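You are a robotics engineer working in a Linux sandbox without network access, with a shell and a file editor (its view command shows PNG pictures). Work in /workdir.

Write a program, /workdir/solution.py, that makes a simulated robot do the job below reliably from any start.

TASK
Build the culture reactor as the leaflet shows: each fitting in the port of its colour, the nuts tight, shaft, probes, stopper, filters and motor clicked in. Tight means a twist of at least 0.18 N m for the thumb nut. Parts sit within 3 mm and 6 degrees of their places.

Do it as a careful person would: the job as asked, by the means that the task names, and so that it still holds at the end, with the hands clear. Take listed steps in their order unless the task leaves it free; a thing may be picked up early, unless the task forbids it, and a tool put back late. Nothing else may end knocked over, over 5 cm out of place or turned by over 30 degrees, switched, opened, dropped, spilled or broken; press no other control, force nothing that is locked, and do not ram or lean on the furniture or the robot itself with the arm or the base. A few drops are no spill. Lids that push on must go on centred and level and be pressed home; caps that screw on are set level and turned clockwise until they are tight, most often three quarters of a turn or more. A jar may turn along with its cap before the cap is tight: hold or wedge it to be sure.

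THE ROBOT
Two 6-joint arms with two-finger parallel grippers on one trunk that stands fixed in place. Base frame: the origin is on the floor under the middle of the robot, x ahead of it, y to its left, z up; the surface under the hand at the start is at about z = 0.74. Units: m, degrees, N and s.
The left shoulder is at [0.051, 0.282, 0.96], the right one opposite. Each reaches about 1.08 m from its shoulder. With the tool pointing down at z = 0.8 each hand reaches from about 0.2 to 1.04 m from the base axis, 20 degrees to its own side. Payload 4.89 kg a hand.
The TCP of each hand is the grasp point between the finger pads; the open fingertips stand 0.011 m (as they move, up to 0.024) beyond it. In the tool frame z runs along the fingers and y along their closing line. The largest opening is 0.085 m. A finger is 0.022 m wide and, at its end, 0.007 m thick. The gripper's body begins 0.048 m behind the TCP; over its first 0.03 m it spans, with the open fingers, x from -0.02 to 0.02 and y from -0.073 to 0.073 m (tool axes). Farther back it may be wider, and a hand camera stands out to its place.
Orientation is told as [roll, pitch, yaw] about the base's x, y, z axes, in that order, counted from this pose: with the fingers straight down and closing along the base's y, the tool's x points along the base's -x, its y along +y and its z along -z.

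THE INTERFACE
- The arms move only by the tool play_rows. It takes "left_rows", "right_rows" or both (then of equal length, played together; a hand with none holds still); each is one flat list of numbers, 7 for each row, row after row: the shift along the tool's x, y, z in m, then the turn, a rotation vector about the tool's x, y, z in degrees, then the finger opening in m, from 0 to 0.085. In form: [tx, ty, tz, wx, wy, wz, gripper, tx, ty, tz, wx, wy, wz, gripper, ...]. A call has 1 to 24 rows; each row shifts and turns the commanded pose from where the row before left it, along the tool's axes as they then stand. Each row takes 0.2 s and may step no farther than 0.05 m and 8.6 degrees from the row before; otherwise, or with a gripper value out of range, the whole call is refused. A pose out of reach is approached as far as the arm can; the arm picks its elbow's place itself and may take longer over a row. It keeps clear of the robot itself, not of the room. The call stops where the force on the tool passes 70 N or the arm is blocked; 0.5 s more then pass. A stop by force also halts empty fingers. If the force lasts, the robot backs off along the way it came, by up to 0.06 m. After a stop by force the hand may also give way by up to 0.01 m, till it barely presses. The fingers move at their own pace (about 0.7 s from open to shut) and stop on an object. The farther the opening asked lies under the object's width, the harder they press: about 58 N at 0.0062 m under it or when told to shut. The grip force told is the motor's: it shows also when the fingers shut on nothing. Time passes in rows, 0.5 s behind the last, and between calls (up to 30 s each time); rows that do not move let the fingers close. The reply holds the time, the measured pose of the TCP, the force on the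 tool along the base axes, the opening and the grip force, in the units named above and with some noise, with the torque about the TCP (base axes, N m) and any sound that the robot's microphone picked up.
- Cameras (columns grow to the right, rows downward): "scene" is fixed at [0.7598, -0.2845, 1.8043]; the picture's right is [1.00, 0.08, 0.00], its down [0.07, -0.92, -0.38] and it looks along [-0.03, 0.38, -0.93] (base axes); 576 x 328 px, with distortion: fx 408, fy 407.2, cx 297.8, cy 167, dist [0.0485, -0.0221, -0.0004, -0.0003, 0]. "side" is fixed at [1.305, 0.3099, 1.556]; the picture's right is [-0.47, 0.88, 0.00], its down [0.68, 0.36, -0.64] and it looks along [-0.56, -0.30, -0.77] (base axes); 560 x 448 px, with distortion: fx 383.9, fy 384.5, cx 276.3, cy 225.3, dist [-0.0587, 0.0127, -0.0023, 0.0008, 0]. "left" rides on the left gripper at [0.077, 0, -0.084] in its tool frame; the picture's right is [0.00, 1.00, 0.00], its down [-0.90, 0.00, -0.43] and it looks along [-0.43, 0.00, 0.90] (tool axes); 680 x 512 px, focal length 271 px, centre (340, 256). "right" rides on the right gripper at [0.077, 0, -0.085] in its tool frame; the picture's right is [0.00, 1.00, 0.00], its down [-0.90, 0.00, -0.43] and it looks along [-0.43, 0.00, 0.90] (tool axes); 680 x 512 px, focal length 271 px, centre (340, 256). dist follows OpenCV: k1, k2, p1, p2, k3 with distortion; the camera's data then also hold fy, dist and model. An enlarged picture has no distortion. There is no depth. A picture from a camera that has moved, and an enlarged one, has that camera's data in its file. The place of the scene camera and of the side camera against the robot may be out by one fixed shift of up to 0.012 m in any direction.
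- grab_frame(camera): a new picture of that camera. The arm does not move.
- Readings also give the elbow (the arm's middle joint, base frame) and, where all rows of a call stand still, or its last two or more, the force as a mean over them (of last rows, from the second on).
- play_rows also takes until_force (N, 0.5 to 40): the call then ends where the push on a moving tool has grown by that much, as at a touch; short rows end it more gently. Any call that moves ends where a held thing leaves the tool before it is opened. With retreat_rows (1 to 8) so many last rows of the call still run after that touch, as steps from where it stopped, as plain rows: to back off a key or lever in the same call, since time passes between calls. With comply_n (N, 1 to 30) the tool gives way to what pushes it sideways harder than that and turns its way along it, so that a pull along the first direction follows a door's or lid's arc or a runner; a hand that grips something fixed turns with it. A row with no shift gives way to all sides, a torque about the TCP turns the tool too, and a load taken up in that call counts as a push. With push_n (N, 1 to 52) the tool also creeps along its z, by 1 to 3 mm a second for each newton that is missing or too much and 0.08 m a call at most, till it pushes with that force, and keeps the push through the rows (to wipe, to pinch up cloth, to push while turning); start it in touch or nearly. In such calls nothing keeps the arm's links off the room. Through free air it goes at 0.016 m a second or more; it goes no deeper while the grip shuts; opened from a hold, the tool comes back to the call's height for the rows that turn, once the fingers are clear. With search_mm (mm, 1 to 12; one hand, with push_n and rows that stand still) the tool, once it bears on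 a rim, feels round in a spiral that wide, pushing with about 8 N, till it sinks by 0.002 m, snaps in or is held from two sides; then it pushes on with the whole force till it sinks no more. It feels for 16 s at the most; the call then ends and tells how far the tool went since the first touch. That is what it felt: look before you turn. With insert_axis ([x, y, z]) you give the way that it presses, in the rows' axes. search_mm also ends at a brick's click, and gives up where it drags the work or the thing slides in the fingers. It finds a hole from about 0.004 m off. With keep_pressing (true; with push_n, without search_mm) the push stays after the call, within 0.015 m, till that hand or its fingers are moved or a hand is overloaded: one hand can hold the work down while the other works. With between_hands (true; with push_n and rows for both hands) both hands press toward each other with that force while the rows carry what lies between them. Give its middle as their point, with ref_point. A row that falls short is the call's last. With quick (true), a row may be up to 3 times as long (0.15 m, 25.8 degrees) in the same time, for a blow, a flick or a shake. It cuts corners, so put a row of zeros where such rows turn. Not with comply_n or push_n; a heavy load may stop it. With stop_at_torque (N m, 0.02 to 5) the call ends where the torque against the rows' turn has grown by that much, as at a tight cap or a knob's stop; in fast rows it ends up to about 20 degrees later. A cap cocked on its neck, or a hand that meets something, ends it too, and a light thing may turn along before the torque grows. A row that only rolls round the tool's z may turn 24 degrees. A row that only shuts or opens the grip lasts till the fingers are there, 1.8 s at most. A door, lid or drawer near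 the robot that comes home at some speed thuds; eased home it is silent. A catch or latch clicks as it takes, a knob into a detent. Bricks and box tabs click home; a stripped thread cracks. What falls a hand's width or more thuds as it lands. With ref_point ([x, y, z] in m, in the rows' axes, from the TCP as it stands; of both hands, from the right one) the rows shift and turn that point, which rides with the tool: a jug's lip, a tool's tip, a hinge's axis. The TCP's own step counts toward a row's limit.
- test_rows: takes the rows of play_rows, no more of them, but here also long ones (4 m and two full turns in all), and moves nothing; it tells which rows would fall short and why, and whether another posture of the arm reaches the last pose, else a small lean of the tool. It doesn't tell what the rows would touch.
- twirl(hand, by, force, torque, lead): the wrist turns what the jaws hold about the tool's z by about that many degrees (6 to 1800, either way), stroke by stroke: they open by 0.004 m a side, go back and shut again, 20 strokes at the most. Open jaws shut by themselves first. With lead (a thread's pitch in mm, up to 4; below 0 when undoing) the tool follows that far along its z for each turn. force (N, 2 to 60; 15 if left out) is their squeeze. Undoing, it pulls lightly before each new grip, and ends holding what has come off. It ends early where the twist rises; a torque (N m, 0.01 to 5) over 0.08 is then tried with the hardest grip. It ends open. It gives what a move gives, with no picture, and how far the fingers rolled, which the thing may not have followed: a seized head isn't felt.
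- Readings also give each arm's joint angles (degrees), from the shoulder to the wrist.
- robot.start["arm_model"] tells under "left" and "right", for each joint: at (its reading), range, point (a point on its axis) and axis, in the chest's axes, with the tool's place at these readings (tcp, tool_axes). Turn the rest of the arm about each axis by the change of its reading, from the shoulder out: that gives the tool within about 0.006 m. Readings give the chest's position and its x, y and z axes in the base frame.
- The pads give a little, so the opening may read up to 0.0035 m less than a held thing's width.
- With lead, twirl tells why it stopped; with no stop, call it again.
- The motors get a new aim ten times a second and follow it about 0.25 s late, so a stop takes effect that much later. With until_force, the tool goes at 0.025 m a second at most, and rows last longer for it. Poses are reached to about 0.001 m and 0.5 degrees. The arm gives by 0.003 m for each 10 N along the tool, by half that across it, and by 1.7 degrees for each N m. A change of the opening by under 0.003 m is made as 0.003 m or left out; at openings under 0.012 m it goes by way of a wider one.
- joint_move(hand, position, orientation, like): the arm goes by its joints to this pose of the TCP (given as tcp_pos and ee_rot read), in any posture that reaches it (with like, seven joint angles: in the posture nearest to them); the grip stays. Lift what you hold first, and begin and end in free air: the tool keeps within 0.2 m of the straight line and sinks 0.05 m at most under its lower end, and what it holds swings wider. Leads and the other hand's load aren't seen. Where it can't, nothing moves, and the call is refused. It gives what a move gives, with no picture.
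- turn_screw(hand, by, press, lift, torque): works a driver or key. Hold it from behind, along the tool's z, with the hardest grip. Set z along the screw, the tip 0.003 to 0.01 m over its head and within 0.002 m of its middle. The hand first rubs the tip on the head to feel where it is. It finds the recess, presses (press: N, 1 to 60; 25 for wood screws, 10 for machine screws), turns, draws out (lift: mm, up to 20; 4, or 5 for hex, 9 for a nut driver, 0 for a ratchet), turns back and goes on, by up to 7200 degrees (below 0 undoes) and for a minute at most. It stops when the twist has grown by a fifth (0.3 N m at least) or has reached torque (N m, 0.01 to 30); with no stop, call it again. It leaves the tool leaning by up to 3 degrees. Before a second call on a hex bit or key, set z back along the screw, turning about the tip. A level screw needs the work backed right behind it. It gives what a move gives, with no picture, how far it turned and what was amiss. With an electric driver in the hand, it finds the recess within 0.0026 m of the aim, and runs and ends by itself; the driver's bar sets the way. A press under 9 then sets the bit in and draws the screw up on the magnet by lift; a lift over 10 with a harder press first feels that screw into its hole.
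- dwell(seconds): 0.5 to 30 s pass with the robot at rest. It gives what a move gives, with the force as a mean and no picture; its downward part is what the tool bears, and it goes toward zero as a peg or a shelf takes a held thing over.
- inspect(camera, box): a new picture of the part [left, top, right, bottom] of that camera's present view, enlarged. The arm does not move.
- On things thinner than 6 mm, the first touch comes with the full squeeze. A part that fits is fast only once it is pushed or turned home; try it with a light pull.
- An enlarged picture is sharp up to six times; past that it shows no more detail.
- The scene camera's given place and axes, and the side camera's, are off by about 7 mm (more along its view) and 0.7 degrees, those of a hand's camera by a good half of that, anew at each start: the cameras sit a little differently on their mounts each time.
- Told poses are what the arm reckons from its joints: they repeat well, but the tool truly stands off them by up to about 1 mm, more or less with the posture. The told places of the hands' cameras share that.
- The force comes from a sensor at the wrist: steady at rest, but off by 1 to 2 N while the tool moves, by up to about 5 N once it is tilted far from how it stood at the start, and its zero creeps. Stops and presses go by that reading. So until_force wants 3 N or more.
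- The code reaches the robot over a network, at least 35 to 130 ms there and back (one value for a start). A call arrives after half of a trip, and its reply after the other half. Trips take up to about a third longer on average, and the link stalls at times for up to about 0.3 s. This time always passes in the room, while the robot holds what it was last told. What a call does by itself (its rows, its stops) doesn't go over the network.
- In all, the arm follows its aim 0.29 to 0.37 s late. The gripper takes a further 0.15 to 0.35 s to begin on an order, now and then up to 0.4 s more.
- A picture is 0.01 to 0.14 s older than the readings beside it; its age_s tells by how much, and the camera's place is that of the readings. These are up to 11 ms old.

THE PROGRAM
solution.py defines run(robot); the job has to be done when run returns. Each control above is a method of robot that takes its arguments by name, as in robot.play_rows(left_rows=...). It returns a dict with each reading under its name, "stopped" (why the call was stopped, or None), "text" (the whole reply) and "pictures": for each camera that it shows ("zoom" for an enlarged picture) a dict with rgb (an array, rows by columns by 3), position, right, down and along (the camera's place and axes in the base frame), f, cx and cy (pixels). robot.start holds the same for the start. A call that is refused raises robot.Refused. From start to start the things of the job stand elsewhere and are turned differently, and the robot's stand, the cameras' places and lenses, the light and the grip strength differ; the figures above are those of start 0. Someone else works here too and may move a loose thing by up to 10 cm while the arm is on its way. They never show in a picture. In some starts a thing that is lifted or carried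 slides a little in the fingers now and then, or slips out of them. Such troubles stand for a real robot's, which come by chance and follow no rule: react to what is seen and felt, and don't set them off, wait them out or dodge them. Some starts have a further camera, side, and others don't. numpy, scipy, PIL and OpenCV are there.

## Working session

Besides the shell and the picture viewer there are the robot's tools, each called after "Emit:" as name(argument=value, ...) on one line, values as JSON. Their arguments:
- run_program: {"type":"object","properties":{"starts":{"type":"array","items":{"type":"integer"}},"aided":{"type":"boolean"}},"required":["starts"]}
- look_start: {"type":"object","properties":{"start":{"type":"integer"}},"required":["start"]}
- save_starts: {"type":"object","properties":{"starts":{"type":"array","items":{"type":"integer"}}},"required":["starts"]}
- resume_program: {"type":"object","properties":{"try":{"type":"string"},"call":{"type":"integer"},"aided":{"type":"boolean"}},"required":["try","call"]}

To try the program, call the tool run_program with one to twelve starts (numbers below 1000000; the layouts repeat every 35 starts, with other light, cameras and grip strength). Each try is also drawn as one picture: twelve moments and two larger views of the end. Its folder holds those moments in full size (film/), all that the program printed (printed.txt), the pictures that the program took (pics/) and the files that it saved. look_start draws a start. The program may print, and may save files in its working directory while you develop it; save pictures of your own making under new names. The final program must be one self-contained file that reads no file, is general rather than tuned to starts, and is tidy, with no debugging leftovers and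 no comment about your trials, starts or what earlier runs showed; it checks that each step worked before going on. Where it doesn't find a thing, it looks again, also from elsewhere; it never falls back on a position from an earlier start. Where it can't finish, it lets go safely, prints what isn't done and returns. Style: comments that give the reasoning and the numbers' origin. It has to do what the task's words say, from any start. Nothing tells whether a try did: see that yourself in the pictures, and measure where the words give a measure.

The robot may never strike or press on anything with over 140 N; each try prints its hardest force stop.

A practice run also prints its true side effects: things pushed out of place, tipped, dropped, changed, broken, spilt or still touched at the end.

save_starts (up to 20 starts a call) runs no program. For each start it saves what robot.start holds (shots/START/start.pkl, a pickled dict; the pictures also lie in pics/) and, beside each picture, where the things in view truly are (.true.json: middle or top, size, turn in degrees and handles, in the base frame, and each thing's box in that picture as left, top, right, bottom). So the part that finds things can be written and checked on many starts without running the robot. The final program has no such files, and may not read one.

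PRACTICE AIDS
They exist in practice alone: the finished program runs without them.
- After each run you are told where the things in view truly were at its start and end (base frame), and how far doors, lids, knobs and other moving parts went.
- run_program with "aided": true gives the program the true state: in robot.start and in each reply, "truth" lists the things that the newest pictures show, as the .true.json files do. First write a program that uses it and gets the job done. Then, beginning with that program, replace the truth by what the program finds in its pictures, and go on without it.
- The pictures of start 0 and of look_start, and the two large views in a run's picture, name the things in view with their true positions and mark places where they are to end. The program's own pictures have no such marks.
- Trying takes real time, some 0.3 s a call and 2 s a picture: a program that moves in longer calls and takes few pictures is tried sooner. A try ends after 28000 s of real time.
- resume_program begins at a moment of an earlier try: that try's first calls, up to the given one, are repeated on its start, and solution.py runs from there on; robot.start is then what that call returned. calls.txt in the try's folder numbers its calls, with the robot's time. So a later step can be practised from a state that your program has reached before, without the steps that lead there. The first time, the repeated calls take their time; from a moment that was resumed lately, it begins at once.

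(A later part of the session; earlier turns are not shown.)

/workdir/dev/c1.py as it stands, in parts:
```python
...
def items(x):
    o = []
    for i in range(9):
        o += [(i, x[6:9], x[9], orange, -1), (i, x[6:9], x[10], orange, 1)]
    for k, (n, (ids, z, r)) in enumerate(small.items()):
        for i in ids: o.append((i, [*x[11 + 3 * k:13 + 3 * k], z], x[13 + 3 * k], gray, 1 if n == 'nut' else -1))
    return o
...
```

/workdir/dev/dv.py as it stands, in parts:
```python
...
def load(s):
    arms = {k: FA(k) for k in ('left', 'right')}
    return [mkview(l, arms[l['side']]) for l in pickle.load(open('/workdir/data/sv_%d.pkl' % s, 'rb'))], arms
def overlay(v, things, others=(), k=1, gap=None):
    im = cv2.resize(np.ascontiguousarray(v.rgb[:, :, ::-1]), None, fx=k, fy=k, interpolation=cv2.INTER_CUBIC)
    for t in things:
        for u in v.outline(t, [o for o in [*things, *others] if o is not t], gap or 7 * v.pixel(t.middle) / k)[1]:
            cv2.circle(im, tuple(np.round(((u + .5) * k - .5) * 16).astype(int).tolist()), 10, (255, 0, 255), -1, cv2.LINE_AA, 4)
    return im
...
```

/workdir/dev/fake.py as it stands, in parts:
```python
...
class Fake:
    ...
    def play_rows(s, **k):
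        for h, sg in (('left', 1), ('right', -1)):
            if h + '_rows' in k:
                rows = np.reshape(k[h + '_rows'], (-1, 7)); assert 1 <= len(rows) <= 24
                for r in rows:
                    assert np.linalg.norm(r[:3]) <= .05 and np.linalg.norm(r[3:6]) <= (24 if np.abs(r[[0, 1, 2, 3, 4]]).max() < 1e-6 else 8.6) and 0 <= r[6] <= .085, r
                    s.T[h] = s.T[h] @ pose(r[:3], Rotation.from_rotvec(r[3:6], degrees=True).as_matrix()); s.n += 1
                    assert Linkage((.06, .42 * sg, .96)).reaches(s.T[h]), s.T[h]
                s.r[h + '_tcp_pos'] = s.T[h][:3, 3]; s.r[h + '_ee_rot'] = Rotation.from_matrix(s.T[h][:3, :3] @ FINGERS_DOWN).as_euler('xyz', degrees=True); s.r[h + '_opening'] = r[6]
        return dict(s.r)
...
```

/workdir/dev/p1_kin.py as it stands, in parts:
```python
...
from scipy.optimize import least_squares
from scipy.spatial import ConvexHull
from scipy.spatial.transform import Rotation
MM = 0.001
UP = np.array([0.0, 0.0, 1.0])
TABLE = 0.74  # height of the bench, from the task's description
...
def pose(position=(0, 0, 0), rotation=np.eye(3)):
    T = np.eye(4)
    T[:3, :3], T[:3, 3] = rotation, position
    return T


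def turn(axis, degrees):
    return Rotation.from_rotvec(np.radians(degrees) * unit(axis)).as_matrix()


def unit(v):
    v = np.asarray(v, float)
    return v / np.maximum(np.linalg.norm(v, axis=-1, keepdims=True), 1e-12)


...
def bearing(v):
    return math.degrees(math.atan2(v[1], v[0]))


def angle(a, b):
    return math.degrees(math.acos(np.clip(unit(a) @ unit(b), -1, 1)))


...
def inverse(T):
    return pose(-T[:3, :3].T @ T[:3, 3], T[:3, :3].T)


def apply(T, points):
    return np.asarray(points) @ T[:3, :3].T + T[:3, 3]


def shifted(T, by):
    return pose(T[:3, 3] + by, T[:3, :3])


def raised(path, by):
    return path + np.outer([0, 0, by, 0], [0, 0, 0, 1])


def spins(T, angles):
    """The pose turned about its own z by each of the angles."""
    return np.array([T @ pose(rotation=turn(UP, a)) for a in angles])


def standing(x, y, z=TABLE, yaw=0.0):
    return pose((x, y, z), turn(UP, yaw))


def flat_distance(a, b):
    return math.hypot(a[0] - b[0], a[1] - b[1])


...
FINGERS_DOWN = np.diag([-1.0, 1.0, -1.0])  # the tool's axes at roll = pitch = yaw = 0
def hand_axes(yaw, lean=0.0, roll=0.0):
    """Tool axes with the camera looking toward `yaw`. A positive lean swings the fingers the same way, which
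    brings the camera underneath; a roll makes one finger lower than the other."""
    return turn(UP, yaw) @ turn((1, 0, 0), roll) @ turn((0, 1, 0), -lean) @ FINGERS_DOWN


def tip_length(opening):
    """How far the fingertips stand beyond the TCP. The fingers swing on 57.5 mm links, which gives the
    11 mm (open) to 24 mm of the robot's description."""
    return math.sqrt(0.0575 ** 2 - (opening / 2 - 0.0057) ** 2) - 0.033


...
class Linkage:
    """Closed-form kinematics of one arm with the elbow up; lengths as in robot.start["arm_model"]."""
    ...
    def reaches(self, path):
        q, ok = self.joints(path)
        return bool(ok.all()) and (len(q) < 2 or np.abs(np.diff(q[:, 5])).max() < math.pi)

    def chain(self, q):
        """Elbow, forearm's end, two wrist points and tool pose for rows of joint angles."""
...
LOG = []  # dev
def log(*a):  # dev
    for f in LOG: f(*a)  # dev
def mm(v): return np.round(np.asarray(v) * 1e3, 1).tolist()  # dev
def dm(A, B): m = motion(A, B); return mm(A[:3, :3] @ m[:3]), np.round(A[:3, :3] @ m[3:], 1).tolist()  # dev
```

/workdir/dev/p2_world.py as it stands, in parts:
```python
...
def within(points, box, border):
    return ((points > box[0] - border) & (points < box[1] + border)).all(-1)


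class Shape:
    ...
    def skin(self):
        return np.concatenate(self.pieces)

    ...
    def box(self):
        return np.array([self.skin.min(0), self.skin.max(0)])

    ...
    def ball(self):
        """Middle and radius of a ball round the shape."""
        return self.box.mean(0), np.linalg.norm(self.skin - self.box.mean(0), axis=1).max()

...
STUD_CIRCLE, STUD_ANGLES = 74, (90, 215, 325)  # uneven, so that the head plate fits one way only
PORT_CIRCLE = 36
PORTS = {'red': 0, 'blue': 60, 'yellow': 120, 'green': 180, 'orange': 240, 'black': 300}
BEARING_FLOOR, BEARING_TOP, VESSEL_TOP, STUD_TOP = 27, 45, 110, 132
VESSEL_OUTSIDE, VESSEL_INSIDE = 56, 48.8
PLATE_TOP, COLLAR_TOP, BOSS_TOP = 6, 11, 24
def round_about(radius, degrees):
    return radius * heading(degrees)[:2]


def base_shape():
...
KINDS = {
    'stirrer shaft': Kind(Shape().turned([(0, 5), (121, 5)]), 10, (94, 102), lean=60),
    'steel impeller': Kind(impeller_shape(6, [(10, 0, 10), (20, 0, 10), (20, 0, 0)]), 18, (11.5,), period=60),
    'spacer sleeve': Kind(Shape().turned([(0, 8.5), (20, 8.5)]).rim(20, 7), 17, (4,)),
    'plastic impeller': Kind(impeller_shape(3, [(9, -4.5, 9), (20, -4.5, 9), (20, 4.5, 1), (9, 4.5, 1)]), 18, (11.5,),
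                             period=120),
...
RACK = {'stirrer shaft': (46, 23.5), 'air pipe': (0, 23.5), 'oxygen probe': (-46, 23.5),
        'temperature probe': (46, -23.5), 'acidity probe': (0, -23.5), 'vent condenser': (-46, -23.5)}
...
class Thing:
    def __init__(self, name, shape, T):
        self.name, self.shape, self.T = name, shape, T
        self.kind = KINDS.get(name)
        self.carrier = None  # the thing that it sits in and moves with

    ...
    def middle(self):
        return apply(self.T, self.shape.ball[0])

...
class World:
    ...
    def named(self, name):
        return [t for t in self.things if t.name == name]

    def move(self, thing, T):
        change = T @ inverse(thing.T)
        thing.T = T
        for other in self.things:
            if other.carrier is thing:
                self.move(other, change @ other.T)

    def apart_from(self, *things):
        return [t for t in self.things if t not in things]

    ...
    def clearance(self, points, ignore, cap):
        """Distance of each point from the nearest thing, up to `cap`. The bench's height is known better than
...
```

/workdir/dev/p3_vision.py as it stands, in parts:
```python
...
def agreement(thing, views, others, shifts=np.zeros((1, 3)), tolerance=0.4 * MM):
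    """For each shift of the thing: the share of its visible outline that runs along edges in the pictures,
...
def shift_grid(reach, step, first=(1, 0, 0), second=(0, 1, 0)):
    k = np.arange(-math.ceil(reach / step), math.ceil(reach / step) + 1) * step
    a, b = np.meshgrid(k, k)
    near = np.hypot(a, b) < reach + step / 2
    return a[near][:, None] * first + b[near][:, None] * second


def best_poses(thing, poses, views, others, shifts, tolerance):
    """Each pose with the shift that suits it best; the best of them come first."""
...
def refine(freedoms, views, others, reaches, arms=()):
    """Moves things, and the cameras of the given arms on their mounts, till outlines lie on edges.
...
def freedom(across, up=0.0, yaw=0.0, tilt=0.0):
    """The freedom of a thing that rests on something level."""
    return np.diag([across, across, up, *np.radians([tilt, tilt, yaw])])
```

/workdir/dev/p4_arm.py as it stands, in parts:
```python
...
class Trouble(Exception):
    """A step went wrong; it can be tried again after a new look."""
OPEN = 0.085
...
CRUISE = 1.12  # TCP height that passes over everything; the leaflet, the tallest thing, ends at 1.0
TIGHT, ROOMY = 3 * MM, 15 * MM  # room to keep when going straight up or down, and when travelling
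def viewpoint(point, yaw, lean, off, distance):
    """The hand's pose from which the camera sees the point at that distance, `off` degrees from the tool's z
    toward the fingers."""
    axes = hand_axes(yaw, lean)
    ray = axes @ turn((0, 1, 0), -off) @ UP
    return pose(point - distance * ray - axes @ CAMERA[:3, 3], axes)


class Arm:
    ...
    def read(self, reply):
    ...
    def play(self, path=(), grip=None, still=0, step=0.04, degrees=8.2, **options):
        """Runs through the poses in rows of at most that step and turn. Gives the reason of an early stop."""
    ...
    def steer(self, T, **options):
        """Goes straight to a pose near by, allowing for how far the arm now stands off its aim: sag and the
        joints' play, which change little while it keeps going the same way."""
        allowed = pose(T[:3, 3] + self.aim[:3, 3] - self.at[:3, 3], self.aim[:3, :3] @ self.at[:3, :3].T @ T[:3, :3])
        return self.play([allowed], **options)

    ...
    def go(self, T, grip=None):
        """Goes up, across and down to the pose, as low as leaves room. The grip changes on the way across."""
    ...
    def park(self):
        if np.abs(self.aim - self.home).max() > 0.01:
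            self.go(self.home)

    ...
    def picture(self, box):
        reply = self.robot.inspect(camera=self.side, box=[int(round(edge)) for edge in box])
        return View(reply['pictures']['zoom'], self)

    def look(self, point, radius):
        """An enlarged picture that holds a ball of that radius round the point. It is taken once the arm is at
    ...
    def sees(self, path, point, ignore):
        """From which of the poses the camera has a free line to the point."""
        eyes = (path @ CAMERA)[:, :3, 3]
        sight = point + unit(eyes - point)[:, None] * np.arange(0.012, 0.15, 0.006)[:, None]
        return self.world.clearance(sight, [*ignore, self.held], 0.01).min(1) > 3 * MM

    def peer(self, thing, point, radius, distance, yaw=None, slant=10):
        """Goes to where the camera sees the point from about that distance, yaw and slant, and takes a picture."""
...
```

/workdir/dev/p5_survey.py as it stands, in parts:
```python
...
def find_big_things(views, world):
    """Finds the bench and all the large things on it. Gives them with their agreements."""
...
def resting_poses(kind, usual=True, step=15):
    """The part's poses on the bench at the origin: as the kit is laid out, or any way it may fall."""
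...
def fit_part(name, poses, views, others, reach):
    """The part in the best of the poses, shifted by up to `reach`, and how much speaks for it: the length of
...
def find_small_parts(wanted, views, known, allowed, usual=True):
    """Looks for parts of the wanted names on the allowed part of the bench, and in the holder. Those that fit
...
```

```bash
cd /workdir/dev; cat > p6_hand.py <<'E'
from p5_survey import *


# ---------------------------------------------------------------- handling one part

PAD = 11 * MM  # half a finger's width
ALL_ROUND = range(0, 360, 15)
FINE = (1.2 * MM, 0.6 * MM, 0.3 * MM)  # distances over which edges are sought in close pictures
PRESENT = 0.3  # least agreement of a part that is really there; a bare bench gives about 0.1


class Seat:
    """Where a part belongs: its pose in the host's frame (no host: the bench), how far it slides in, and how
    far short of the end the hand lets go of it."""

    def __init__(self, host, local, depth=0, short=0):
        self.host, self.local, self.depth, self.short = host, local, depth * MM, short * MM

    @property
    def T(self):
        return self.host.T @ self.local if self.host else self.local


def upright(thing):
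    return angle(thing.T[:3, 2], UP) < 25


def grasps(thing, steepest):
    """Poses of the hand in the part's frame, those most nearly along its axis first."""
    for lean, low in itertools.product([a for a in (0, 15, 30, 45, 60, 90) if a <= steepest], thing.kind.lows):
        sin, cos = math.sin(math.radians(lean)), math.cos(math.radians(lean))
        beyond = 12 * MM * sin  # the pads reach this far past the axis, but stay off the bench
        if not upright(thing):
            beyond = min(beyond, apply(thing.T, (0, 0, low))[2] - TABLE - 2 * MM - PAD * cos)
        for axes in [hand_axes(180, -lean), hand_axes(0, lean)][:2 if lean else 1]:
            yield pose((beyond, 0, low + PAD * sin) - tip_length(thing.kind.width) * axes[:, 2], axes)


class Hand(Arm):
    def stances(self, frames, grasp, opening, rise, thing, point=None):
        """Those of the part's frames in which the hand can take up the grasp and rise from it, best first:
        with more room, a free sight of the point, and less turning of the wrist."""
        poses = frames @ grasp
        joints, able = self.linkage.joints(poses)
        able &= self.linkage.joints(raised(poses, rise))[1] & (poses[:, 2, 2] < -0.45)
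        if not able.any():
            return []
        frames, poses, joints = frames[able], poses[able], joints[able]
        room = self.room(poses, opening, [thing])
        merit = np.minimum(room, 8 * MM) - 0.5 * MM * np.abs(joints[:, 5] - self.linkage.joints(self.aim)[0][0, 5])
        merit -= 1 * MM * (np.abs(joints[:, 5]) > 2.7) + 1 * MM * (joints[:, 2] < 0.35)  # near the joints' ends
        if point is not None:
            merit += 3 * MM * self.sees(raised(poses, rise), point, [thing])
        return [frames[k] for k in np.argsort(-merit) if room[k] > TIGHT]

    def plan(self, thing, seat):
        """A pose of the hand in the part's frame that serves both where it is and at the seat, or None."""
        kind, keyed = thing.kind, thing.kind.period == 360
        frames = spins(thing.T, ALL_ROUND if upright(thing) else [0])
        rise = 0.125 if thing.name in RACK and upright(thing) else 0.04  # out of the rack and over its neighbours
        end = raised(seat.T, seat.short)
        turns = [0] if keyed or angle(end[:3, 2], UP) > 25 else ALL_ROUND
        for grasp in grasps(thing, kind.lean if seat.host else 90):
            starts = self.stances(frames, grasp, kind.width + 10 * MM, rise, thing, thing.middle)
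            for frame in starts[:None if keyed else 1]:
                spun = inverse(thing.T) @ frame @ grasp
                if self.stances(spins(end, turns), spun, kind.width + 7 * MM, seat.depth - seat.short + 0.03, thing):
                    return spun
        return None

    def fit(self, thing, views):
        """Fits a part that rests somewhere to close pictures. It may lean a little where it stands in a hole."""
        others = self.world.apart_from(thing)
        refine({thing: freedom(2 * MM, 0.5 * MM, 3, 2 if thing.T[2, 3] > TABLE + 2 * MM and upright(thing) else 0)},
               views, others, FINE)
        score = agreement(thing, views[-1:], others)[0][0]
        log('fit', thing.name, mm(thing.middle), 'tilt %.1f' % angle(thing.T[:3, 2], UP), 'agree %.2f' % score, (thing, views[-1]))  # dev
        return score

    def examine(self, thing):
        """Measures the part from above, and gives the picture. Raises Trouble if it is no longer there."""
        view = self.peer(thing, thing.middle, thing.shape.ball[1] + 14 * MM, 0.16 + thing.shape.ball[1])
        period = thing.kind.period if upright(thing) else 360
        yaws = (-4, 0, 4) if thing.name == 'head plate' else range(0, period or 1, 15)
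        poses = [pose(thing.middle, turn(UP, yaw)) @ pose(-thing.middle) @ thing.T for yaw in yaws]
        before, thing.T = thing.T, fit_part(thing.name, poses, [view], self.world.apart_from(thing), 12 * MM)[0].T
        if self.fit(thing, [view]) < PRESENT:
            thing.T, thing.lost = before, True
            raise Trouble(f'the {thing.name} is not where it was')
        return view

    def pick(self, thing, grasp, view):
        kind = thing.kind
        self.go(raised(thing.T @ grasp, 0.04), grip=kind.width + 10 * MM)
        self.fit(thing, [view, self.look(thing.middle, thing.shape.ball[1] + 6 * MM)])
        for height in (12 * MM, 0):
            if self.steer(raised(thing.T @ grasp, height), until_force=7):
                self.rise(0.04)
                raise Trouble(f'the fingers met something on their way to the {thing.name}')
        self.move(grip=0, still=2)
        log('grip', mm(self.opening), dm(thing.T @ grasp, self.at), self.force)  # dev
        if abs(self.opening - kind.width + 1 * MM) > 2 * MM:
            self.move(grip=kind.width + 10 * MM, still=1)
            self.rise(0.04)
            raise Trouble(f'the fingers did not close on the {thing.name} as they should')
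        # The pads centre the part between them and lay its axis along their faces.
        hold = inverse(self.at) @ thing.T
        square = Rotation.align_vectors([hold[:3, 2] * (1, 0, 1)], [hold[:3, 2]])[0].as_matrix()
        touched = (0, 0, kind.lows[0] + 8 * MM)
        rotation = square @ hold[:3, :3]
        self.hold = pose(apply(hold, touched) * (1, 0, 1) - rotation @ touched, rotation)
        self.held, thing.carrier = thing, None
        self.rise(0.045)

    def study_hold(self):
        """Measures how the part sits in the fingers. One picture leaves its distance from the camera open, so
        the part is taken to be near where it was gripped, unless it has plainly slid or swung."""
        thing, others = self.held, self.world.apart_from(self.held)
        view = self.look(thing.middle, thing.shape.ball[1] + 8 * MM)
        tcp, (x, y, z) = self.at[:3, 3], self.at[:3, :3].T

        def fitted(T, slide, swing):
            trial = thing.moved(T)
            turns = np.radians([0.7 * x, swing * y, 1.5 * z])
            columns = [[*shift, 0, 0, 0] for shift in (0.5 * MM * x, 0.3 * MM * y, 0.3 * MM * z, slide * UP)]
            columns += [[*np.cross(w, trial.middle - tcp), *w] for w in turns]
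            refine({trial: np.array(columns).T}, [view], others, FINE)
            return agreement(trial, [view], others)[0][0], trial.T
        score, T = fitted(thing.T, 0.3 * MM, 1.5)
        swung = [pose(tcp, turn(y, a)) @ pose(-tcp) @ thing.T for a in range(-24, 25, 4)]
        slid = best_poses(thing, swung, [view], others, np.arange(-16, 4, 0.5)[:, None] * MM * UP, 0.6 * MM)[0]
        other_score, other = fitted(slid, 2 * MM, 3)
        log('hold', '%.2f' % score, dm(thing.T, T), 'slid %.2f' % other_score, dm(thing.T, other), (thing.moved(T), view))  # dev
        self.hold = inverse(self.at) @ (other if other_score > score + 0.12 else T)
        thing.T = self.at @ self.hold

    def sight(self, seat):
        """Corrects the host's place by what shows round the mouth of the seat, from the posture in which the
        part goes in; the arm's own errors are then the same in the picture and in the move."""
        host, mouth = seat.host.moved(seat.host.T), seat.T[:3, 3] + seat.depth * UP
        view = self.look(mouth, max(0.028, 1.3 * self.held.shape.box[1, 0]))
        others = self.world.apart_from(seat.host)
        refine({host: freedom(1.5 * MM, 0.3 * MM, 0.3)}, [view], others, (2 * MM, *FINE))
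        score = agreement(host, [view], others)[0][0]
        log('sight', host.name, dm(seat.host.T, host.T), 'agree %.2f' % score, (host, view))  # dev
        self.world.move(seat.host, host.T)

    def place(self, seat):
        """Takes the held part to the seat and slides it in as far as a light push goes."""
        thing, keyed = self.held, self.held.kind.period == 360
        end = raised(seat.T, seat.short)
        turns = [0] if keyed or angle(end[:3, 2], UP) > 25 else ALL_ROUND
        frames = self.stances(spins(end, turns), inverse(self.hold), thing.kind.width + 7 * MM,
                              seat.depth - seat.short + 0.03, thing, seat.T[:3, 3] + seat.depth * UP)
        if not frames:
            raise Trouble(f'the {thing.name} cannot be put in as it is held')
        spin = inverse(end) @ frames[0]

        def above(height):
            return raised(seat.T @ spin @ inverse(self.hold), height)
        self.go(above(seat.depth + 0.03))
        self.study_hold()
        if seat.host:
            self.sight(seat)
        self.heard = ''
        for height in (seat.depth + 12 * MM, seat.depth + 3 * MM, seat.short - 2.5 * MM):
            stopped = self.steer(above(height), until_force=6)
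            log('  down', mm(height), dm(above(0), self.at), self.force, stopped, self.heard)  # dev
            if stopped:
                break
        if seat.host and thing.T[2, 3] - seat.T[2, 3] > seat.short + 4 * MM:
            stopped = self.push(8, search_mm=3.5)
            log('  SEARCH', dm(above(0), self.at), self.force, stopped, self.heard)  # dev
        if thing.T[2, 3] - seat.T[2, 3] > seat.short + 4 * MM:
            self.rise(seat.depth + 0.03 - (thing.T[2, 3] - seat.T[2, 3]))
            raise Trouble(f'the {thing.name} did not go in')
        return spin

    def push(self, newtons, **options):
        down = [float(value) for value in -self.aim[2, :3]]
        return self.play(still=8, push_n=newtons, insert_axis=down, **options)

    def release(self, seat, spin):
        thing, self.held = self.held, None
        self.move(grip=thing.kind.width + 7 * MM, still=1)
        thing.T, thing.carrier = seat.T @ spin, seat.host

    def clicked(self):
        return 'snap' in self.heard or 'click' in self.heard

    def press(self, thing):
        """Presses on the part's top with shut fingertips, harder each time, till it clicks. Push fits take up
        to 45 N by the task's description."""
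        grasp = pose((0, 0, thing.kind.length + tip_length(0)), FINGERS_DOWN)
        frames = self.stances(spins(thing.T, ALL_ROUND), grasp, 0, 0.02, thing)
        if not frames:
            raise Trouble(f'the top of the {thing.name} cannot be reached')
        top = frames[0] @ grasp
        self.go(raised(top, 0.02), grip=0)
        self.steer(raised(top, 8 * MM), still=2)
        self.steer(raised(top, -3 * MM), until_force=5)
        log('  touch', dm(top, self.at), self.force, self.heard)  # dev
        for newtons in (20, 35, 50):
            if not self.clicked():
                stopped = self.push(newtons)
                log('  press', newtons, dm(top, self.at), self.force, stopped, self.heard)  # dev
        self.aim = self.at
        self.move([raised(top, 0.03)], step=0.01)

    def offset_from(self, seat, thing, view):
        """How far above its seat the picture shows the part, and how well it agrees there."""
        others = self.world.apart_from(thing)
        shifts = np.arange(-3 * MM, seat.depth + 2 * MM, 0.5 * MM)[:, None] * UP
        poses = spins(thing.T, range(0, thing.kind.period % 360 or 1, 10))
        seen = thing.moved(best_poses(thing, poses, [view], others, shifts, 0.6 * MM)[0])
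        refine({seen: freedom(0.3 * MM, 2 * MM, 2, 0.5)}, [view], others, FINE)
        score = agreement(seen, [view], others)[0][0]
        log('confirm', thing.name, mm(seen.T[:3, 3] - seat.T[:3, 3]), 'agree %.2f' % score, (seen, view))  # dev
        return seen.T[2, 3] - seat.T[2, 3], score

    def tighten(self, nut):
        """Screws the nut down in strokes of the wrist, with the tool's axis on the stud."""
        grasp = pose((0, 0, 7 * MM + tip_length(nut.kind.width)), FINGERS_DOWN)
        opening = nut.kind.width + 8 * MM
        start = nut.T @ grasp
        roll = math.degrees(self.linkage.joints(start)[0][0, 5])
        sweep = spins(start, np.arange(156, -157, -12) * -1 - roll)
        log('  rolls', np.degrees(self.linkage.joints(sweep[[0, -1]])[0][:, 5]))  # dev
        clear = self.linkage.joints(sweep)[1] & (self.room(sweep, opening, [nut, nut.carrier]) > TIGHT)
        runs = [list(run) for free, run in itertools.groupby(range(len(sweep)), lambda k: clear[k]) if free]
        sweep = sweep[max(runs, key=len, default=[])]
        if len(sweep) < 5:
            raise Trouble('there is no room to turn the thumb nut')
        self.go(raised(sweep[0], 0.025), grip=opening)
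        self.steer(raised(sweep[0], 8 * MM))
        self.steer(sweep[0], until_force=7)
        stroke = 12 * (len(sweep) - 1)
        sweep = spins(self.aim, range(0, stroke + 1, 12))
        for _ in range(math.ceil(9 * 360 / stroke)):  # the thread is 6 turns long
            self.move(grip=0, still=1)
            stopped = self.play(sweep[1:], degrees=23.9, stop_at_torque=0.1)
            log('  stroke', mm(self.opening), dm(nut.T @ grasp, self.at)[0], self.force, self.torque, stopped)  # dev
            if stopped:
                break
            self.move(grip=opening, still=1)
            self.move(sweep[-2::-1], degrees=23.9)
        reply = self.read(self.robot.twirl(hand=self.side, by=90, force=40, torque=0.33))
        log('  twirl', self.torque, reply['text'])  # dev
        self.aim, self.grip = self.at, opening
        self.move(still=1)
        self.rise(0.04)
        return 'torque' in (reply['stopped'] or '')

    def drag(self, base, shift):
        """Slides the base over the bench by its vessel's wall."""
        wall = (VESSEL_OUTSIDE + VESSEL_INSIDE) / 2 * MM
        opening, choices = 22 * MM, []
        for yaw in (90, -90):
            grasp = pose((wall, 0, VESSEL_TOP * MM), hand_axes(yaw))
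            for frame in self.stances(spins(base.T, ALL_ROUND), grasp, opening, 0.04, None):
                if self.stances(shifted(frame, shift)[None], grasp, opening, 0.04, base):
                    choices.append(((frame[:3, 0] @ unit(shift)), frame @ grasp))
        if not choices:
            raise Trouble('the base cannot be gripped')
        T = max(choices, key=lambda choice: choice[0])[1]  # pulled by its leading side, it does not swing round
        self.go(raised(T, 0.04), grip=opening)
        self.steer(raised(T, 0.026))
        if self.steer(T, until_force=7):
            self.rise(0.04)
            raise Trouble('the fingers met something on their way to the base')
        self.move(grip=0, still=2)
        before = self.at[:3, 3]
        stopped = self.play([shifted(self.aim, shift)], step=0.005, until_force=35)
        log('drag', mm(shift), mm(self.at[:3, 3] - before), mm(self.opening), self.force, stopped)  # dev
        self.world.move(base, shifted(base.T, (self.at[:3, 3] - before) * (1, 1, 0)))
        self.aim = self.at
        self.move(grip=opening, still=3)
        self.rise(0.04)
E
cat > p7_job.py <<'E'
from p6_hand import *


# ---------------------------------------------------------------- the whole job

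# Points of the bench that the left hand looks at, with its yaw and lean; the right hand's are mirrored.
SURVEY = ((0.62, 0.38, 0, -8), (0.98, 0.36, 0, 14), (0.92, 0.10, -30, 14), (0.68, 0.08, -90, -8),
          (0.42, 0.08, -150, -8), (0.40, 0.30, -150, -8))
NEAR = 0.805  # from this distance to the base's middle, the arm works all three studs with the fingers down
CLICKS = ('stirrer shaft', 'blanking stopper', 'temperature probe', 'oxygen probe', 'acidity probe', 'filter', 'motor')
FITTINGS = {'blanking stopper': ('black', 14), 'temperature probe': ('yellow', 58), 'oxygen probe': ('blue', 68),
            'acidity probe': ('red', 68), 'vent condenser': ('orange', 38), 'air pipe': ('green', 73)}  # port, stem

# The leaflet's steps: the part, what it goes on, and its Seat. The rings are let go 62 mm above the bench,
# where the palm is still clear of the shaft's top, and slide down the rest.
STEPS = [('stirrer shaft', 'base', (0, 0, BEARING_FLOOR), 18, 0),
         ('steel impeller', 'stirrer shaft', (0, 0, 18), 103, 17),
         ('spacer sleeve', 'stirrer shaft', (0, 0, 37), 84, 6),
         ('plastic impeller', 'stirrer shaft', (0, 0, 57), 64, 0),
         ('head plate', 'base', (0, 0, VESSEL_TOP), 38, 0),
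         *[('thumb nut', 'base', (*round_about(STUD_CIRCLE, a), VESSEL_TOP + PLATE_TOP), 16, 6) for a in STUD_ANGLES],
         ('drive coupling', 'stirrer shaft', (0, 0, 107), 14, 0),
         *[(name, 'head plate', (*round_about(PORT_CIRCLE, PORTS[port]), COLLAR_TOP - stem), stem, 0)
           for name, (port, stem) in FITTINGS.items()],
         ('filter', 'vent condenser', (0, 0, 77), 9, 0),
         ('filter', 'air pipe', (0, 0, 112), 9, 0),
         ('motor', 'head plate', (0, 0, PLATE_TOP), 36, 0)]


class Job:
    def __init__(self, robot):
        self.world = World()
        self.hands = [Hand(robot, side, self.world) for side in ('left', 'right')]
        self.builder = None
        self.fitted = []

    def one(self, name):
        return self.world.named(name)[0]

    def use(self, hand):
        """Only one hand is over the bench at a time."""
        for other in self.hands:
            if other is not hand:
                other.park()
        return hand

    # ---- finding things

    def survey(self):
        views = []
        for hand in self.hands[::-1]:
            self.use(hand)
            for x, y, yaw, lean in SURVEY:
                distance = 0.48 / math.cos(math.radians(lean + 8))
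                hand.go(viewpoint(np.array([x, y * hand.sign, TABLE]), yaw * hand.sign, lean, 8, distance), grip=OPEN)
                hand.move(still=1)
                views.append(hand.picture([140, 0, 540, 301]))  # the part of the picture that is clear of the fingers
        return views

    def take_stock(self):
        for hand in self.hands:
            hand.rise(CRUISE + 0.01 - hand.aim[2, 3])
        views = self.survey()
        self.world.things += find_big_things(views, self.world)
        wanted = [name for name, *_ in STEPS if not self.world.named(name)]
        self.world.things += find_small_parts(wanted, views, self.world.things[1:], self.world.bench)
        log('stock', [(t.name[:5], mm(t.middle[:2])) for t in self.world.things[1:] if t.name not in RACK])  # dev
        base, rack = self.one('base'), self.one('rack')
        self.builder = min(self.hands, key=lambda hand: max(flat_distance(base.middle, hand.linkage.foot),
                                                            flat_distance(rack.middle, hand.linkage.foot) - 0.06))

    def measure_base(self, yaws):
        """Measures the base; from several sides, also how the camera sits on its mount."""
        hand, base = self.use(self.builder), self.one('base')
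        top, others = base.T[:3, 3] + VESSEL_TOP * MM * UP, self.world.apart_from(base)
        outward = bearing(top - hand.linkage.foot)
        views = [hand.peer(base, top, 0.1, (0.19, 0.28)[k % 2], outward + yaw, (25, 10)[k % 2]) for k, yaw in enumerate(yaws)]
        seen = base.moved(best_poses(base, spins(base.T, range(-12, 13, 2)), views, others, shift_grid(0.015, 1.5 * MM), 1.5 * MM)[0])
        refine({seen: freedom(3 * MM, 0.3 * MM, 2)}, views, others, (2 * MM, *FINE, 0.3 * MM), [hand] if len(views) > 2 else [])
        score = agreement(seen, views, others)[0][0]
        log('base', mm(seen.T[:3, 3]), '%.2f' % bearing(seen.T[:, 0]), dm(base.T, seen.T), 'agree %.2f' % score, dm(np.eye(4), hand.camera_fix), *[(seen, v) for v in views])  # dev
        self.world.move(base, seen.T)

    # ---- making room

    def free_spots(self, thing):
        """Places on the bench within easy reach of the building arm, the roomiest first."""
        foot, radius = self.builder.linkage.foot, thing.shape.ball[1]
        grid = np.mgrid[0.3:1:0.02, -0.5:0.6:0.02].reshape(2, -1).T
        bench = self.world.bench.astype(np.float32)
        grid = grid[[0.42 < flat_distance(p, foot) < 0.85 and cv2.pointPolygonTest(bench, p, True) > radius + 0.02 for p in grid]]
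        skins = [apply(t.T, t.shape.skin[::3])[:, :2] for t in self.world.apart_from(thing)]
        room = KDTree(np.concatenate(skins)).query(grid)[0] - radius
        merit = np.minimum(room, 0.09) - 0.05 * np.linalg.norm(grid - self.one('base').middle[:2], axis=1)
        spots = []
        for k in np.argsort(-merit):
            if room[k] > 0.01 and all(flat_distance(grid[k], spot) > 0.05 for spot in spots):
                spots.append(grid[k])
        return spots[:12]

    def carry(self, hand, thing, grasp, view, seat):
        self.use(hand).pick(thing, grasp, view)
        hand.release(seat, hand.place(seat))
        hand.rise(0.04)

    def examine(self, thing):
        """Has the part measured by the building hand if it is near enough, else by the nearer one."""
        hand = self.builder
        if flat_distance(thing.middle, hand.linkage.foot) > 0.95:
            hand = min(self.hands, key=lambda hand: flat_distance(thing.middle, hand.linkage.foot))
        return self.use(hand).examine(thing)

    def relocate(self, thing, suits, stand=False):
        """Sets the part down on a free spot, in a pose that suits; with `stand`, on its end."""
        view = self.examine(thing)
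        if stand or upright(thing):
            rests = [standing(0, 0, yaw=yaw) for yaw in range(0, 360, 20 if thing.kind.period == 360 else 360)]
        else:
            rests = [T for T in resting_poses(thing.kind, False, 30) if 80 < angle(T[:3, 2], UP) < 100]
        for spot in self.free_spots(thing):
            for T in rests:
                seat = Seat(None, shifted(T, (*spot, 0)))
                for hand in sorted(self.hands, key=lambda hand: hand is not view.arm):
                    grasp = hand.plan(thing, seat)
                    if grasp is not None and suits(seat.T):
                        log('relocate', thing.name, hand.side, mm(spot), 'lean %.0f' % angle(-grasp[:3, 2], UP))  # dev
                        self.carry(hand, thing, grasp, view if hand is view.arm else self.use(hand).examine(thing), seat)
                        return True
        return False

    def could(self, thing, seat, hands):
        """A test of whether one of the hands could take the part to the seat from a given pose."""
        def test(T):
            before, thing.T = thing.T, T
            able = any(hand.plan(thing, seat) is not None for hand in hands)
            thing.T = before
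            return able
        return test

    def draw_base_near(self):
        """Finds the shortest slide that brings the base within reach, clears its way and slides it."""
        base, foot, options = self.one('base'), self.builder.linkage.foot, []
        if flat_distance(base.middle, foot) < NEAR + 0.012:
            return
        things = [t for t in self.world.apart_from(base) if t.carrier is None]
        skins = [apply(inverse(base.T), apply(t.T, t.shape.skin[::3]))[:, :2] for t in things]
        for shift in shift_grid(0.22, 0.01):
            if NEAR - 0.04 < flat_distance(base.middle + shift, foot) < NEAR:
                way = np.linspace(0.2, 1, 5)[:, None, None] * (shift @ base.T[:3, :3])[:2]
                blockers = [t for t, skin in zip(things, skins) if within(skin - way, base.shape.box[:, :2], 0.012).any()]
                if all(t.kind for t in blockers):
                    options.append((np.linalg.norm(shift) + 0.05 * len(blockers), shift, blockers))
        if not options:
            raise Trouble('there is no room to bring the base within reach')
        _, shift, blockers = min(options, key=lambda option: option[0])
        log('draw', mm(shift), [t.name for t in blockers])  # dev
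        for thing in blockers:
            def clear(T):
                points = apply(inverse(base.T), apply(T, thing.shape.skin))[:, :2]
                way = np.linspace(0, 1, 6)[:, None, None] * (shift @ base.T[:3, :3])[:2]
                return not within(points - way, base.shape.box[:, :2], 0.05).any()
            if not self.relocate(thing, clear):
                raise Trouble(f'the {thing.name} cannot be moved out of the way')
        self.measure_base([0])
        self.builder.drag(base, shift)

    # ---- building

    def fetch(self, thing, seat):
        """Gets the part into the building hand, in a grasp that serves for the seat."""
        hand = self.builder
        direct = self.could(thing, seat, [hand])
        for _ in range(4):
            if direct(thing.T):
                view = self.use(hand).examine(thing)
                grasp = hand.plan(thing, seat)
                if grasp is not None:
                    log('pick', thing.name, 'lean %.0f' % angle(-grasp[:3, 2], UP), mm(grasp[:3, 3]))  # dev
                    return hand.pick(thing, grasp, view)
            if upright(thing) or thing.kind.lean:
                moved = self.relocate(thing, direct)
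            else:  # it has to be stood on its end, and may have to be turned round for that first
                stand = Seat(None, standing(*self.free_spots(thing)[0]))
                moved = self.relocate(thing, direct, stand=True) or self.relocate(thing, self.could(thing, stand, [hand]))
            if not moved:
                break
        raise Trouble(f'there is no way to bring the {thing.name} to its place')

    def fit_in(self, thing, seat):
        hand = self.builder
        if hand.held is not thing:
            self.fetch(thing, seat)
        spin = hand.place(seat)
        if thing.name in CLICKS and not hand.clicked() and angle(hand.aim[:3, 2], -UP) < 20:
            stopped = hand.push(28)
            log('  push', hand.force, stopped, hand.heard)  # dev
            hand.move([raised(hand.aim, 0)], still=1)
        hand.release(seat, spin)
        self.fitted.append(thing)
        hand.rise(0.045)
        if thing.name in CLICKS and not hand.clicked():
            hand.press(thing)
        if thing.name == 'thumb nut':
            hand.tighten(thing)
        top = apply(thing.T, (0, 0, thing.kind.length - 8 * MM))
        hand.offset_from(seat, thing, hand.look(top, max(0.025, 1.2 * thing.shape.box[1, 0])))

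    def step(self, name, host, at, depth, short):
        seat = Seat(self.one(host), pose(np.array(at) * MM), depth, short)
        loose = [t for t in self.world.named(name) if t not in self.fitted]
        thing = min(loose, key=lambda t: flat_distance(t.middle, self.builder.linkage.foot))
        self.fit_in(thing, seat)

    def prepare(self):
        self.draw_base_near()
        self.measure_base([0, 80, 150, -150, -80])

    def stages(self):
        return [self.take_stock, self.prepare, *[functools.partial(self.step, *step) for step in STEPS]]
E
sed -i 's/from scipy.spatial import ConvexHull/from scipy.spatial import ConvexHull, KDTree/; /^from scipy import ndimage/d; /^from scipy.optimize import least_squares/d' p1_kin.py
sed -i "s/        self.carrier = None  # the thing that it sits in and moves with/&\n        self.lost = False  # whether it has to be looked for again/" p2_world.py
cat > devrun.py <<'E'
"""dev wrapper: log to file, overlays, checkpoints"""
import faulthandler, os, pickle, sys, time, traceback, glob
import p1_kin
from p7_job import *
from dv import overlay
cv2.setNumThreads(1); np.set_printoptions(precision=2, suppress=True)
class Counted:
    def __init__(s, robot, n=0): s.r, s.n, s.start, s.Refused, s.t = robot, n, robot.start, robot.Refused, robot.start.get('t', 0)
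    def __getattr__(s, name):
        f = getattr(s.r, name)
        def call(**k):
            s.n += 1; r = f(**k); s.t = r.get('t', s.t); return r
        return call
def main(robot, limit=4000, resume=None, last=99):
    faulthandler.dump_traceback_later(limit, exit=True)
    tag = os.path.basename(os.getcwd()); d = '/workdir/log/%s' % tag; os.makedirs(d, exist_ok=True); f = open(d + '/log.txt', 'w'); R = Counted(robot); count = [0]
    def write(*a):
        out = []
        for x in a:
            if isinstance(x, tuple) and len(x) == 2 and isinstance(x[1], View):
                count[0] += 1; out.append('#%d' % count[0])
                im = overlay(x[1], [x[0]], [t for t in job.world.things if t.name != x[0].name]); cv2.imwrite('%s/%03d.jpg' % (d, count[0]), im, [1, 85])
            else: out.append(str(x))
        print('%d/%.0fs' % (R.n, R.t), *out, file=f, flush=True)
    p1_kin.LOG[:] = [write]; first = 0
    if resume:
        job, first, R.n = pickle.load(open('/workdir/log/%s.pkl' % resume, 'rb'))
        for t in job.world.things:
            if t.name in KINDS: t.kind = KINDS[t.name]; t.shape = t.kind.shape
            if t.name == 'base': t.shape = base_shape()
        for h in job.hands: h.robot = R
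    else: job = Job(R)
    try:
        for k, stage in list(enumerate(job.stages()))[first:last + 1]:
            write('== stage', k, getattr(stage, 'args', [''])[0], 'cpu %.0f' % time.process_time()); stage()
            for h in job.hands: h.robot = None
            pickle.dump((job, k + 1, R.n), open('%s/%d.pkl' % (d, k + 1), 'wb'))
            for h in job.hands: h.robot = R
    except Exception: write(traceback.format_exc()[-900:])
    write('end cpu %.0f' % time.process_time())
E
cat > ../solution.py <<'E'
import sys; sys.path.insert(0, '/workdir/dev')
import devrun
def run(robot): devrun.main(robot, 2500)
E
cat > t7.py <<'E'
"""offline planning check on a saved survey: which parts can go in directly, which need relocation"""
from dv import *
from p7_job import *
import p1_kin
from fake import Fake
cv2.setNumThreads(1)
def stock(s):
    job = Job(Fake(s))
    try: job.world.things, job.world.bench = pickle.load(open('/workdir/data/w_%d.pkl' % s, 'rb'))
    except FileNotFoundError:
        V, arms = load(s); w = job.world; w.things += find_big_things(V, w)
        w.things += find_small_parts([n for n, *_ in STEPS if not w.named(n)], V, w.things[1:], w.bench); pickle.dump((w.things, w.bench), open('/workdir/data/w_%d.pkl' % s, 'wb'))
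    for t in job.world.things:
        if t.name in KINDS: t.kind = KINDS[t.name]; t.shape = t.kind.shape
    return job
class Blank:
    def __init__(s, arm): s.arm = arm
def dry(job):
    H = Hand
    H.picture = lambda s, box: Blank(s); H.fit = lambda s, t, v: 1; H.study_hold = lambda s: None; H.sight = lambda s, seat: None; H.offset_from = lambda s, *a: (0, 1); H.clicked = lambda s: False
    H.examine = lambda s, t: s.peer(t, t.middle, .03, .16 + t.shape.ball[1])
    def mb(s, yaws):
        h, b = s.use(s.builder), s.one('base'); top = b.T[:3, 3] + .11 * UP
        for k, y in enumerate(yaws): h.peer(b, top, .1, (.19, .28)[k % 2], bearing(top - h.linkage.foot) + y, (25, 10)[k % 2])
    Job.measure_base = mb
    pick = H.pick
    def pk(s, t, g, v): s.robot.width = t.kind.width; return pick(s, t, g, v)
    if not hasattr(H, 'patched'): H.pick = pk; H.patched = 1
    b, r = job.one('base'), job.one('rack')
    job.builder = min(job.hands, key=lambda h: max(flat_distance(b.middle, h.linkage.foot), flat_distance(r.middle, h.linkage.foot) - .06))
    for h in job.hands: h.rise(1.13 - h.aim[2, 3])
    for k, st in list(enumerate(job.stages()))[1:]: st()
if __name__ == '__main__':
    for s in map(int, sys.argv[1:]):
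        job = stock(s); out = []; t0 = time.process_time()
        p1_kin.LOG[:] = [lambda *a: out.append(' '.join(map(str, a[1:3] if a[0] == 'pick' else a))) if a[0] in ('relocate', 'draw') or a[0] == 'pick' and a[2] != 'lean 0' else None]
        try: dry(job)
        except Trouble as e: out.append('TROUBLE ' + str(e))
        print(s, job.builder.side, 'cpu %.0f rows %d' % (time.process_time() - t0, job.builder.robot.n), ' | '.join(out))
E
python - <<'E'
s=open('fake.py').read()
s=s.replace("s.r[h + '_opening'] = r[6]","s.r[h + '_opening'] = r[6] or s.width").replace("s.n = 0","s.n = 0; s.width = 0").replace("np.abs(r[[0, 1, 2, 3, 4]]).max() < 1e-6","np.abs(r[[0, 1, 2, 3, 4]]).max() == 0")
s=s.replace("                    assert Linkage((.06, .42 * sg, .96)).reaches(s.T[h]), s.T[h]\n","                    q = Linkage((.06, .42 * sg, .96)).joints(s.T[h])[0][0]; assert q[2] > .1 and abs(q[5]) < 2.97, q\n")
s+="    def twirl(s, **k): return dict(s.r, stopped='torque')\n"
open('fake.py','w').write(s)
E
timeout 550 python t7.py 9 1
```

```text
9 left cpu 3 rows 213 TROUBLE there is no way to bring the steel impeller to its place
1 left cpu 2 rows 368 draw [-110.0, 90.0, 0.0] ['motor', 'thumb nut'] | relocate motor left [420.0, -40.0] lean 30 | relocate thumb nut left [900.0, 480.0] lean 0 | stirrer shaft lean 15 | TROUBLE there is no way to bring the steel impeller to its place
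```

```bash
cd /workdir/dev; sed -i "s/(0, 0, 18), 103, 17)/(0, 0, 18), 103, 22)/; s/(0, 0, 37), 84, 6)/(0, 0, 37), 84, 10)/; s/The rings are let go 62 mm above the bench,/The lower rings are let go early,/" p7_job.py; timeout 570 python t7.py 9 1 4 13 22 26
```

```text
9 left cpu 10 rows 2940 relocate steel impeller left [640.0, 300.0] lean 15 | relocate head plate left [520.0, 220.0] lean 45 | relocate blanking stopper right [660.0, 240.0] lean 90 | blanking stopper lean 30 | relocate filter left [760.0, 220.0] lean 90 | filter lean 60 | relocate motor left [720.0, 260.0] lean 30
1 left cpu 2 rows 514 draw [-110.0, 90.0, 0.0] ['motor', 'thumb nut'] | relocate motor left [420.0, -40.0] lean 30 | relocate thumb nut left [900.0, 480.0] lean 0 | stirrer shaft lean 15 | TROUBLE there is no way to bring the head plate to its place
4 left cpu 3 rows 585 draw [-80.0, 70.0, 0.0] ['thumb nut'] | relocate thumb nut left [840.0, 320.0] lean 0 | stirrer shaft lean 15 | relocate plastic impeller right [580.0, 160.0] lean 15 | TROUBLE there is no way to bring the head plate to its place
13 left cpu 26 rows 1875 relocate head plate left [440.0, -20.0] lean 45 | relocate thumb nut left [660.0, 260.0] lean 15 | TROUBLE there is no way to bring the blanking stopper to its place
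22 right cpu 5 rows 508 relocate plastic impeller left [660.0, -300.0] lean 15 | TROUBLE there is no way to bring the head plate to its place
26 left cpu 8 rows 2848 draw [-50.0, 90.0, 0.0] ['blanking stopper'] | relocate blanking stopper left [560.0, 140.0] lean 45 | stirrer shaft lean 15 | head plate lean 15 | blanking stopper lean 45 | oxygen probe lean 15 | acidity probe lean 15 | vent condenser lean 15 | air pipe lean 15 | filter lean 30 | filter lean 60 | relocate motor left [880.0, 440.0] lean 30
```

```bash
cd /workdir/dev; cat > t8.py <<'E'
from t7 import *
def why(job, thing):
    w = job.world
    for h in job.hands:
        if flat_distance(thing.T[:3, 3], h.linkage.foot) > 1.1: continue
        print(h.side, 'dist %.3f' % flat_distance(thing.T[:3, 3], h.linkage.foot))
        frames = spins(thing.T, range(0, 360, 5) if upright(thing) else [0])
        for g in grasps(thing, 90):
            P = frames @ g; ok = h.linkage.joints(P)[1] & (P[:, 2, 2] < -.45); ok2 = ok & h.linkage.joints(raised(P, .04))[1]
            if not ok.any(): continue
            out = []
            for T in P[ok2][:12]:
                pts = h.linkage.chain(h.linkage.joints(T)[0])[0]; B = np.stack(pts[1:], 1)
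                rs = {t.name[:5]: h.room(T[None], thing.kind.width + .01, w.apart_from(t))[0] for t in w.apart_from(thing)}; rs = {'table': h.room(T[None], thing.kind.width + .01, w.things)[0] - 1e-6, **rs}
                n = min(rs, key=rs.get); out.append('%s%.0f%s' % (n, rs[n] * 1e3, 'w' if abs(w.clearance(B, [thing], .085).min() - .065 - rs[n]) < 1e-4 else ''))
            print('  lean %.0f cam %s' % (angle(-g[:3, 2], UP), 'top' if (P[ok][0] @ CAMERA)[2, 3] > apply(P[ok][0], (0, 0, -.084))[2] else 'under'), ok.sum(), ok2.sum(), *out)
if __name__ == '__main__':
  for s in map(int, sys.argv[2:]):
    job = stock(s)
    try: dry(job)
    except Trouble as e: print(s, e)
    t = job.one(sys.argv[1]); why(job, t); print(mm(job.free_spots(t)))
E
python t8.py 'head plate' 1 4 22;  python t8.py 'blanking stopper' 13
```

```text
1 there is no way to bring the head plate to its place
left dist 1.040
  lean 45 cam top 8 8 table15 table15 table15 base11w base-3w base-17w stirr-44w stirr-53w
  lean 45 cam under 14 14 table14 table14 table14 base11w base-3w base-17w base-31w base-45w base-57w base-57w base-45w base-35w
  lean 60 cam top 7 7 table15 thumb13 thumb8w thumb5w base0w space-68w space-53w
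  lean 60 cam under 15 15 table-19 table-19 table-19 table-19 table-19 table-19 base-24w base-40w base-53w base-54w base-66w base-49w
[]
4 there is no way to bring the head plate to its place
left dist 1.065
  lean 45 cam top 1 1 table15
  lean 45 cam under 4 4 table14 table14 table14 table14
  lean 60 cam top 2 2 table9 table8
  lean 60 cam under 8 8 table-19 table-19 table-19 table-19 table-19 table-19 table-19 table-19
[]
22 there is no way to bring the head plate to its place
left dist 1.099
right dist 0.989
  lean 30 cam top 16 16 leafl-49w leafl-56w leafl-63w leafl-68w leafl-74w leafl-78w leafl-79w leafl-76w leafl-74w leafl-73w stirr-0w stirr-3w
  lean 30 cam under 21 21 leafl-6w leafl-16w leafl-24w leafl-33w leafl-41w leafl-49w leafl-56w leafl-63w leafl-68w leafl-74w leafl-78w leafl-79w
  lean 45 cam top 18 18 leafl-66w leafl-55w leafl-53w leafl-65w leafl-76w leafl-85w leafl-94w leafl-99w leafl-93w leafl-87w leafl-83w stirr-29w
  lean 45 cam under 24 24 leafl-34w leafl-47w leafl-60w leafl-71w leafl-76w leafl-66w leafl-55w leafl-53w leafl-65w leafl-76w leafl-85w leafl-94w
  lean 60 cam top 17 17 leafl-53w leafl-67w leafl-75w leafl-82w leafl-88w leafl-77w leafl-68w leafl-73w leafl-79w leafl-77w leafl-73w base-62w
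  lean 60 cam under 24 24 leafl-54w leafl-57w leafl-51w leafl-40w leafl-28w leafl-37w leafl-53w leafl-67w leafl-75w leafl-82w leafl-88w leafl-77w
[[620.0, -380.0], [640.0, -320.0], [560.0, -380.0], [480.0, -380.0], [400.0, 80.0]]
13 there is no way to bring the blanking stopper to its place
left dist 0.960
  lean 30 cam under 1 1 vent -55w
  lean 30 cam top 1 1 vent -55w
  lean 30 cam under 1 1 head -53w
  lean 30 cam top 1 1 head -53w
  lean 30 cam under 1 1 base-55w
  lean 30 cam top 1 1 base-55w
  lean 45 cam under 1 1 drive-52w
  lean 45 cam top 1 1 drive-52w
  lean 45 cam under 1 1 drive-51w
  lean 45 cam top 1 1 drive-51w
  lean 45 cam under 1 1 drive-51w
  lean 45 cam top 1 1 drive-51w
  lean 60 cam under 1 1 head -2
  lean 60 cam top 1 1 head -2
  lean 60 cam under 1 1 head -1
  lean 60 cam top 1 1 head -1
  lean 60 cam under 1 1 head -1
  lean 60 cam top 1 1 head -1
right dist 1.058
  lean 30 cam under 1 1 air p-55w
  lean 30 cam top 1 1 air p-55w
  lean 30 cam under 1 1 air p-58w
  lean 30 cam top 1 1 air p-58w
  lean 30 cam under 1 1 air p-61w
  lean 30 cam top 1 1 air p-61w
  lean 45 cam under 1 1 oxyge-44w
  lean 45 cam top 1 1 oxyge-44w
  lean 45 cam under 1 1 oxyge-43w
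  lean 45 cam top 1 1 oxyge-43w
  lean 45 cam under 1 1 oxyge-42w
  lean 45 cam top 1 1 oxyge-42w
  lean 60 cam under 1 1 head -1
  lean 60 cam top 1 1 head -1
  lean 60 cam under 1 1 head -1
  lean 60 cam top 1 1 head -1
[[640.0, 260.0], [900.0, 300.0], [680.0, 300.0], [600.0, 220.0], [740.0, 340.0], [860.0, 340.0], [800.0, 360.0], [540.0, 180.0], [900.0, 380.0], [760.0, 400.0], [840.0, 400.0], [520.0, 120.0]]
```

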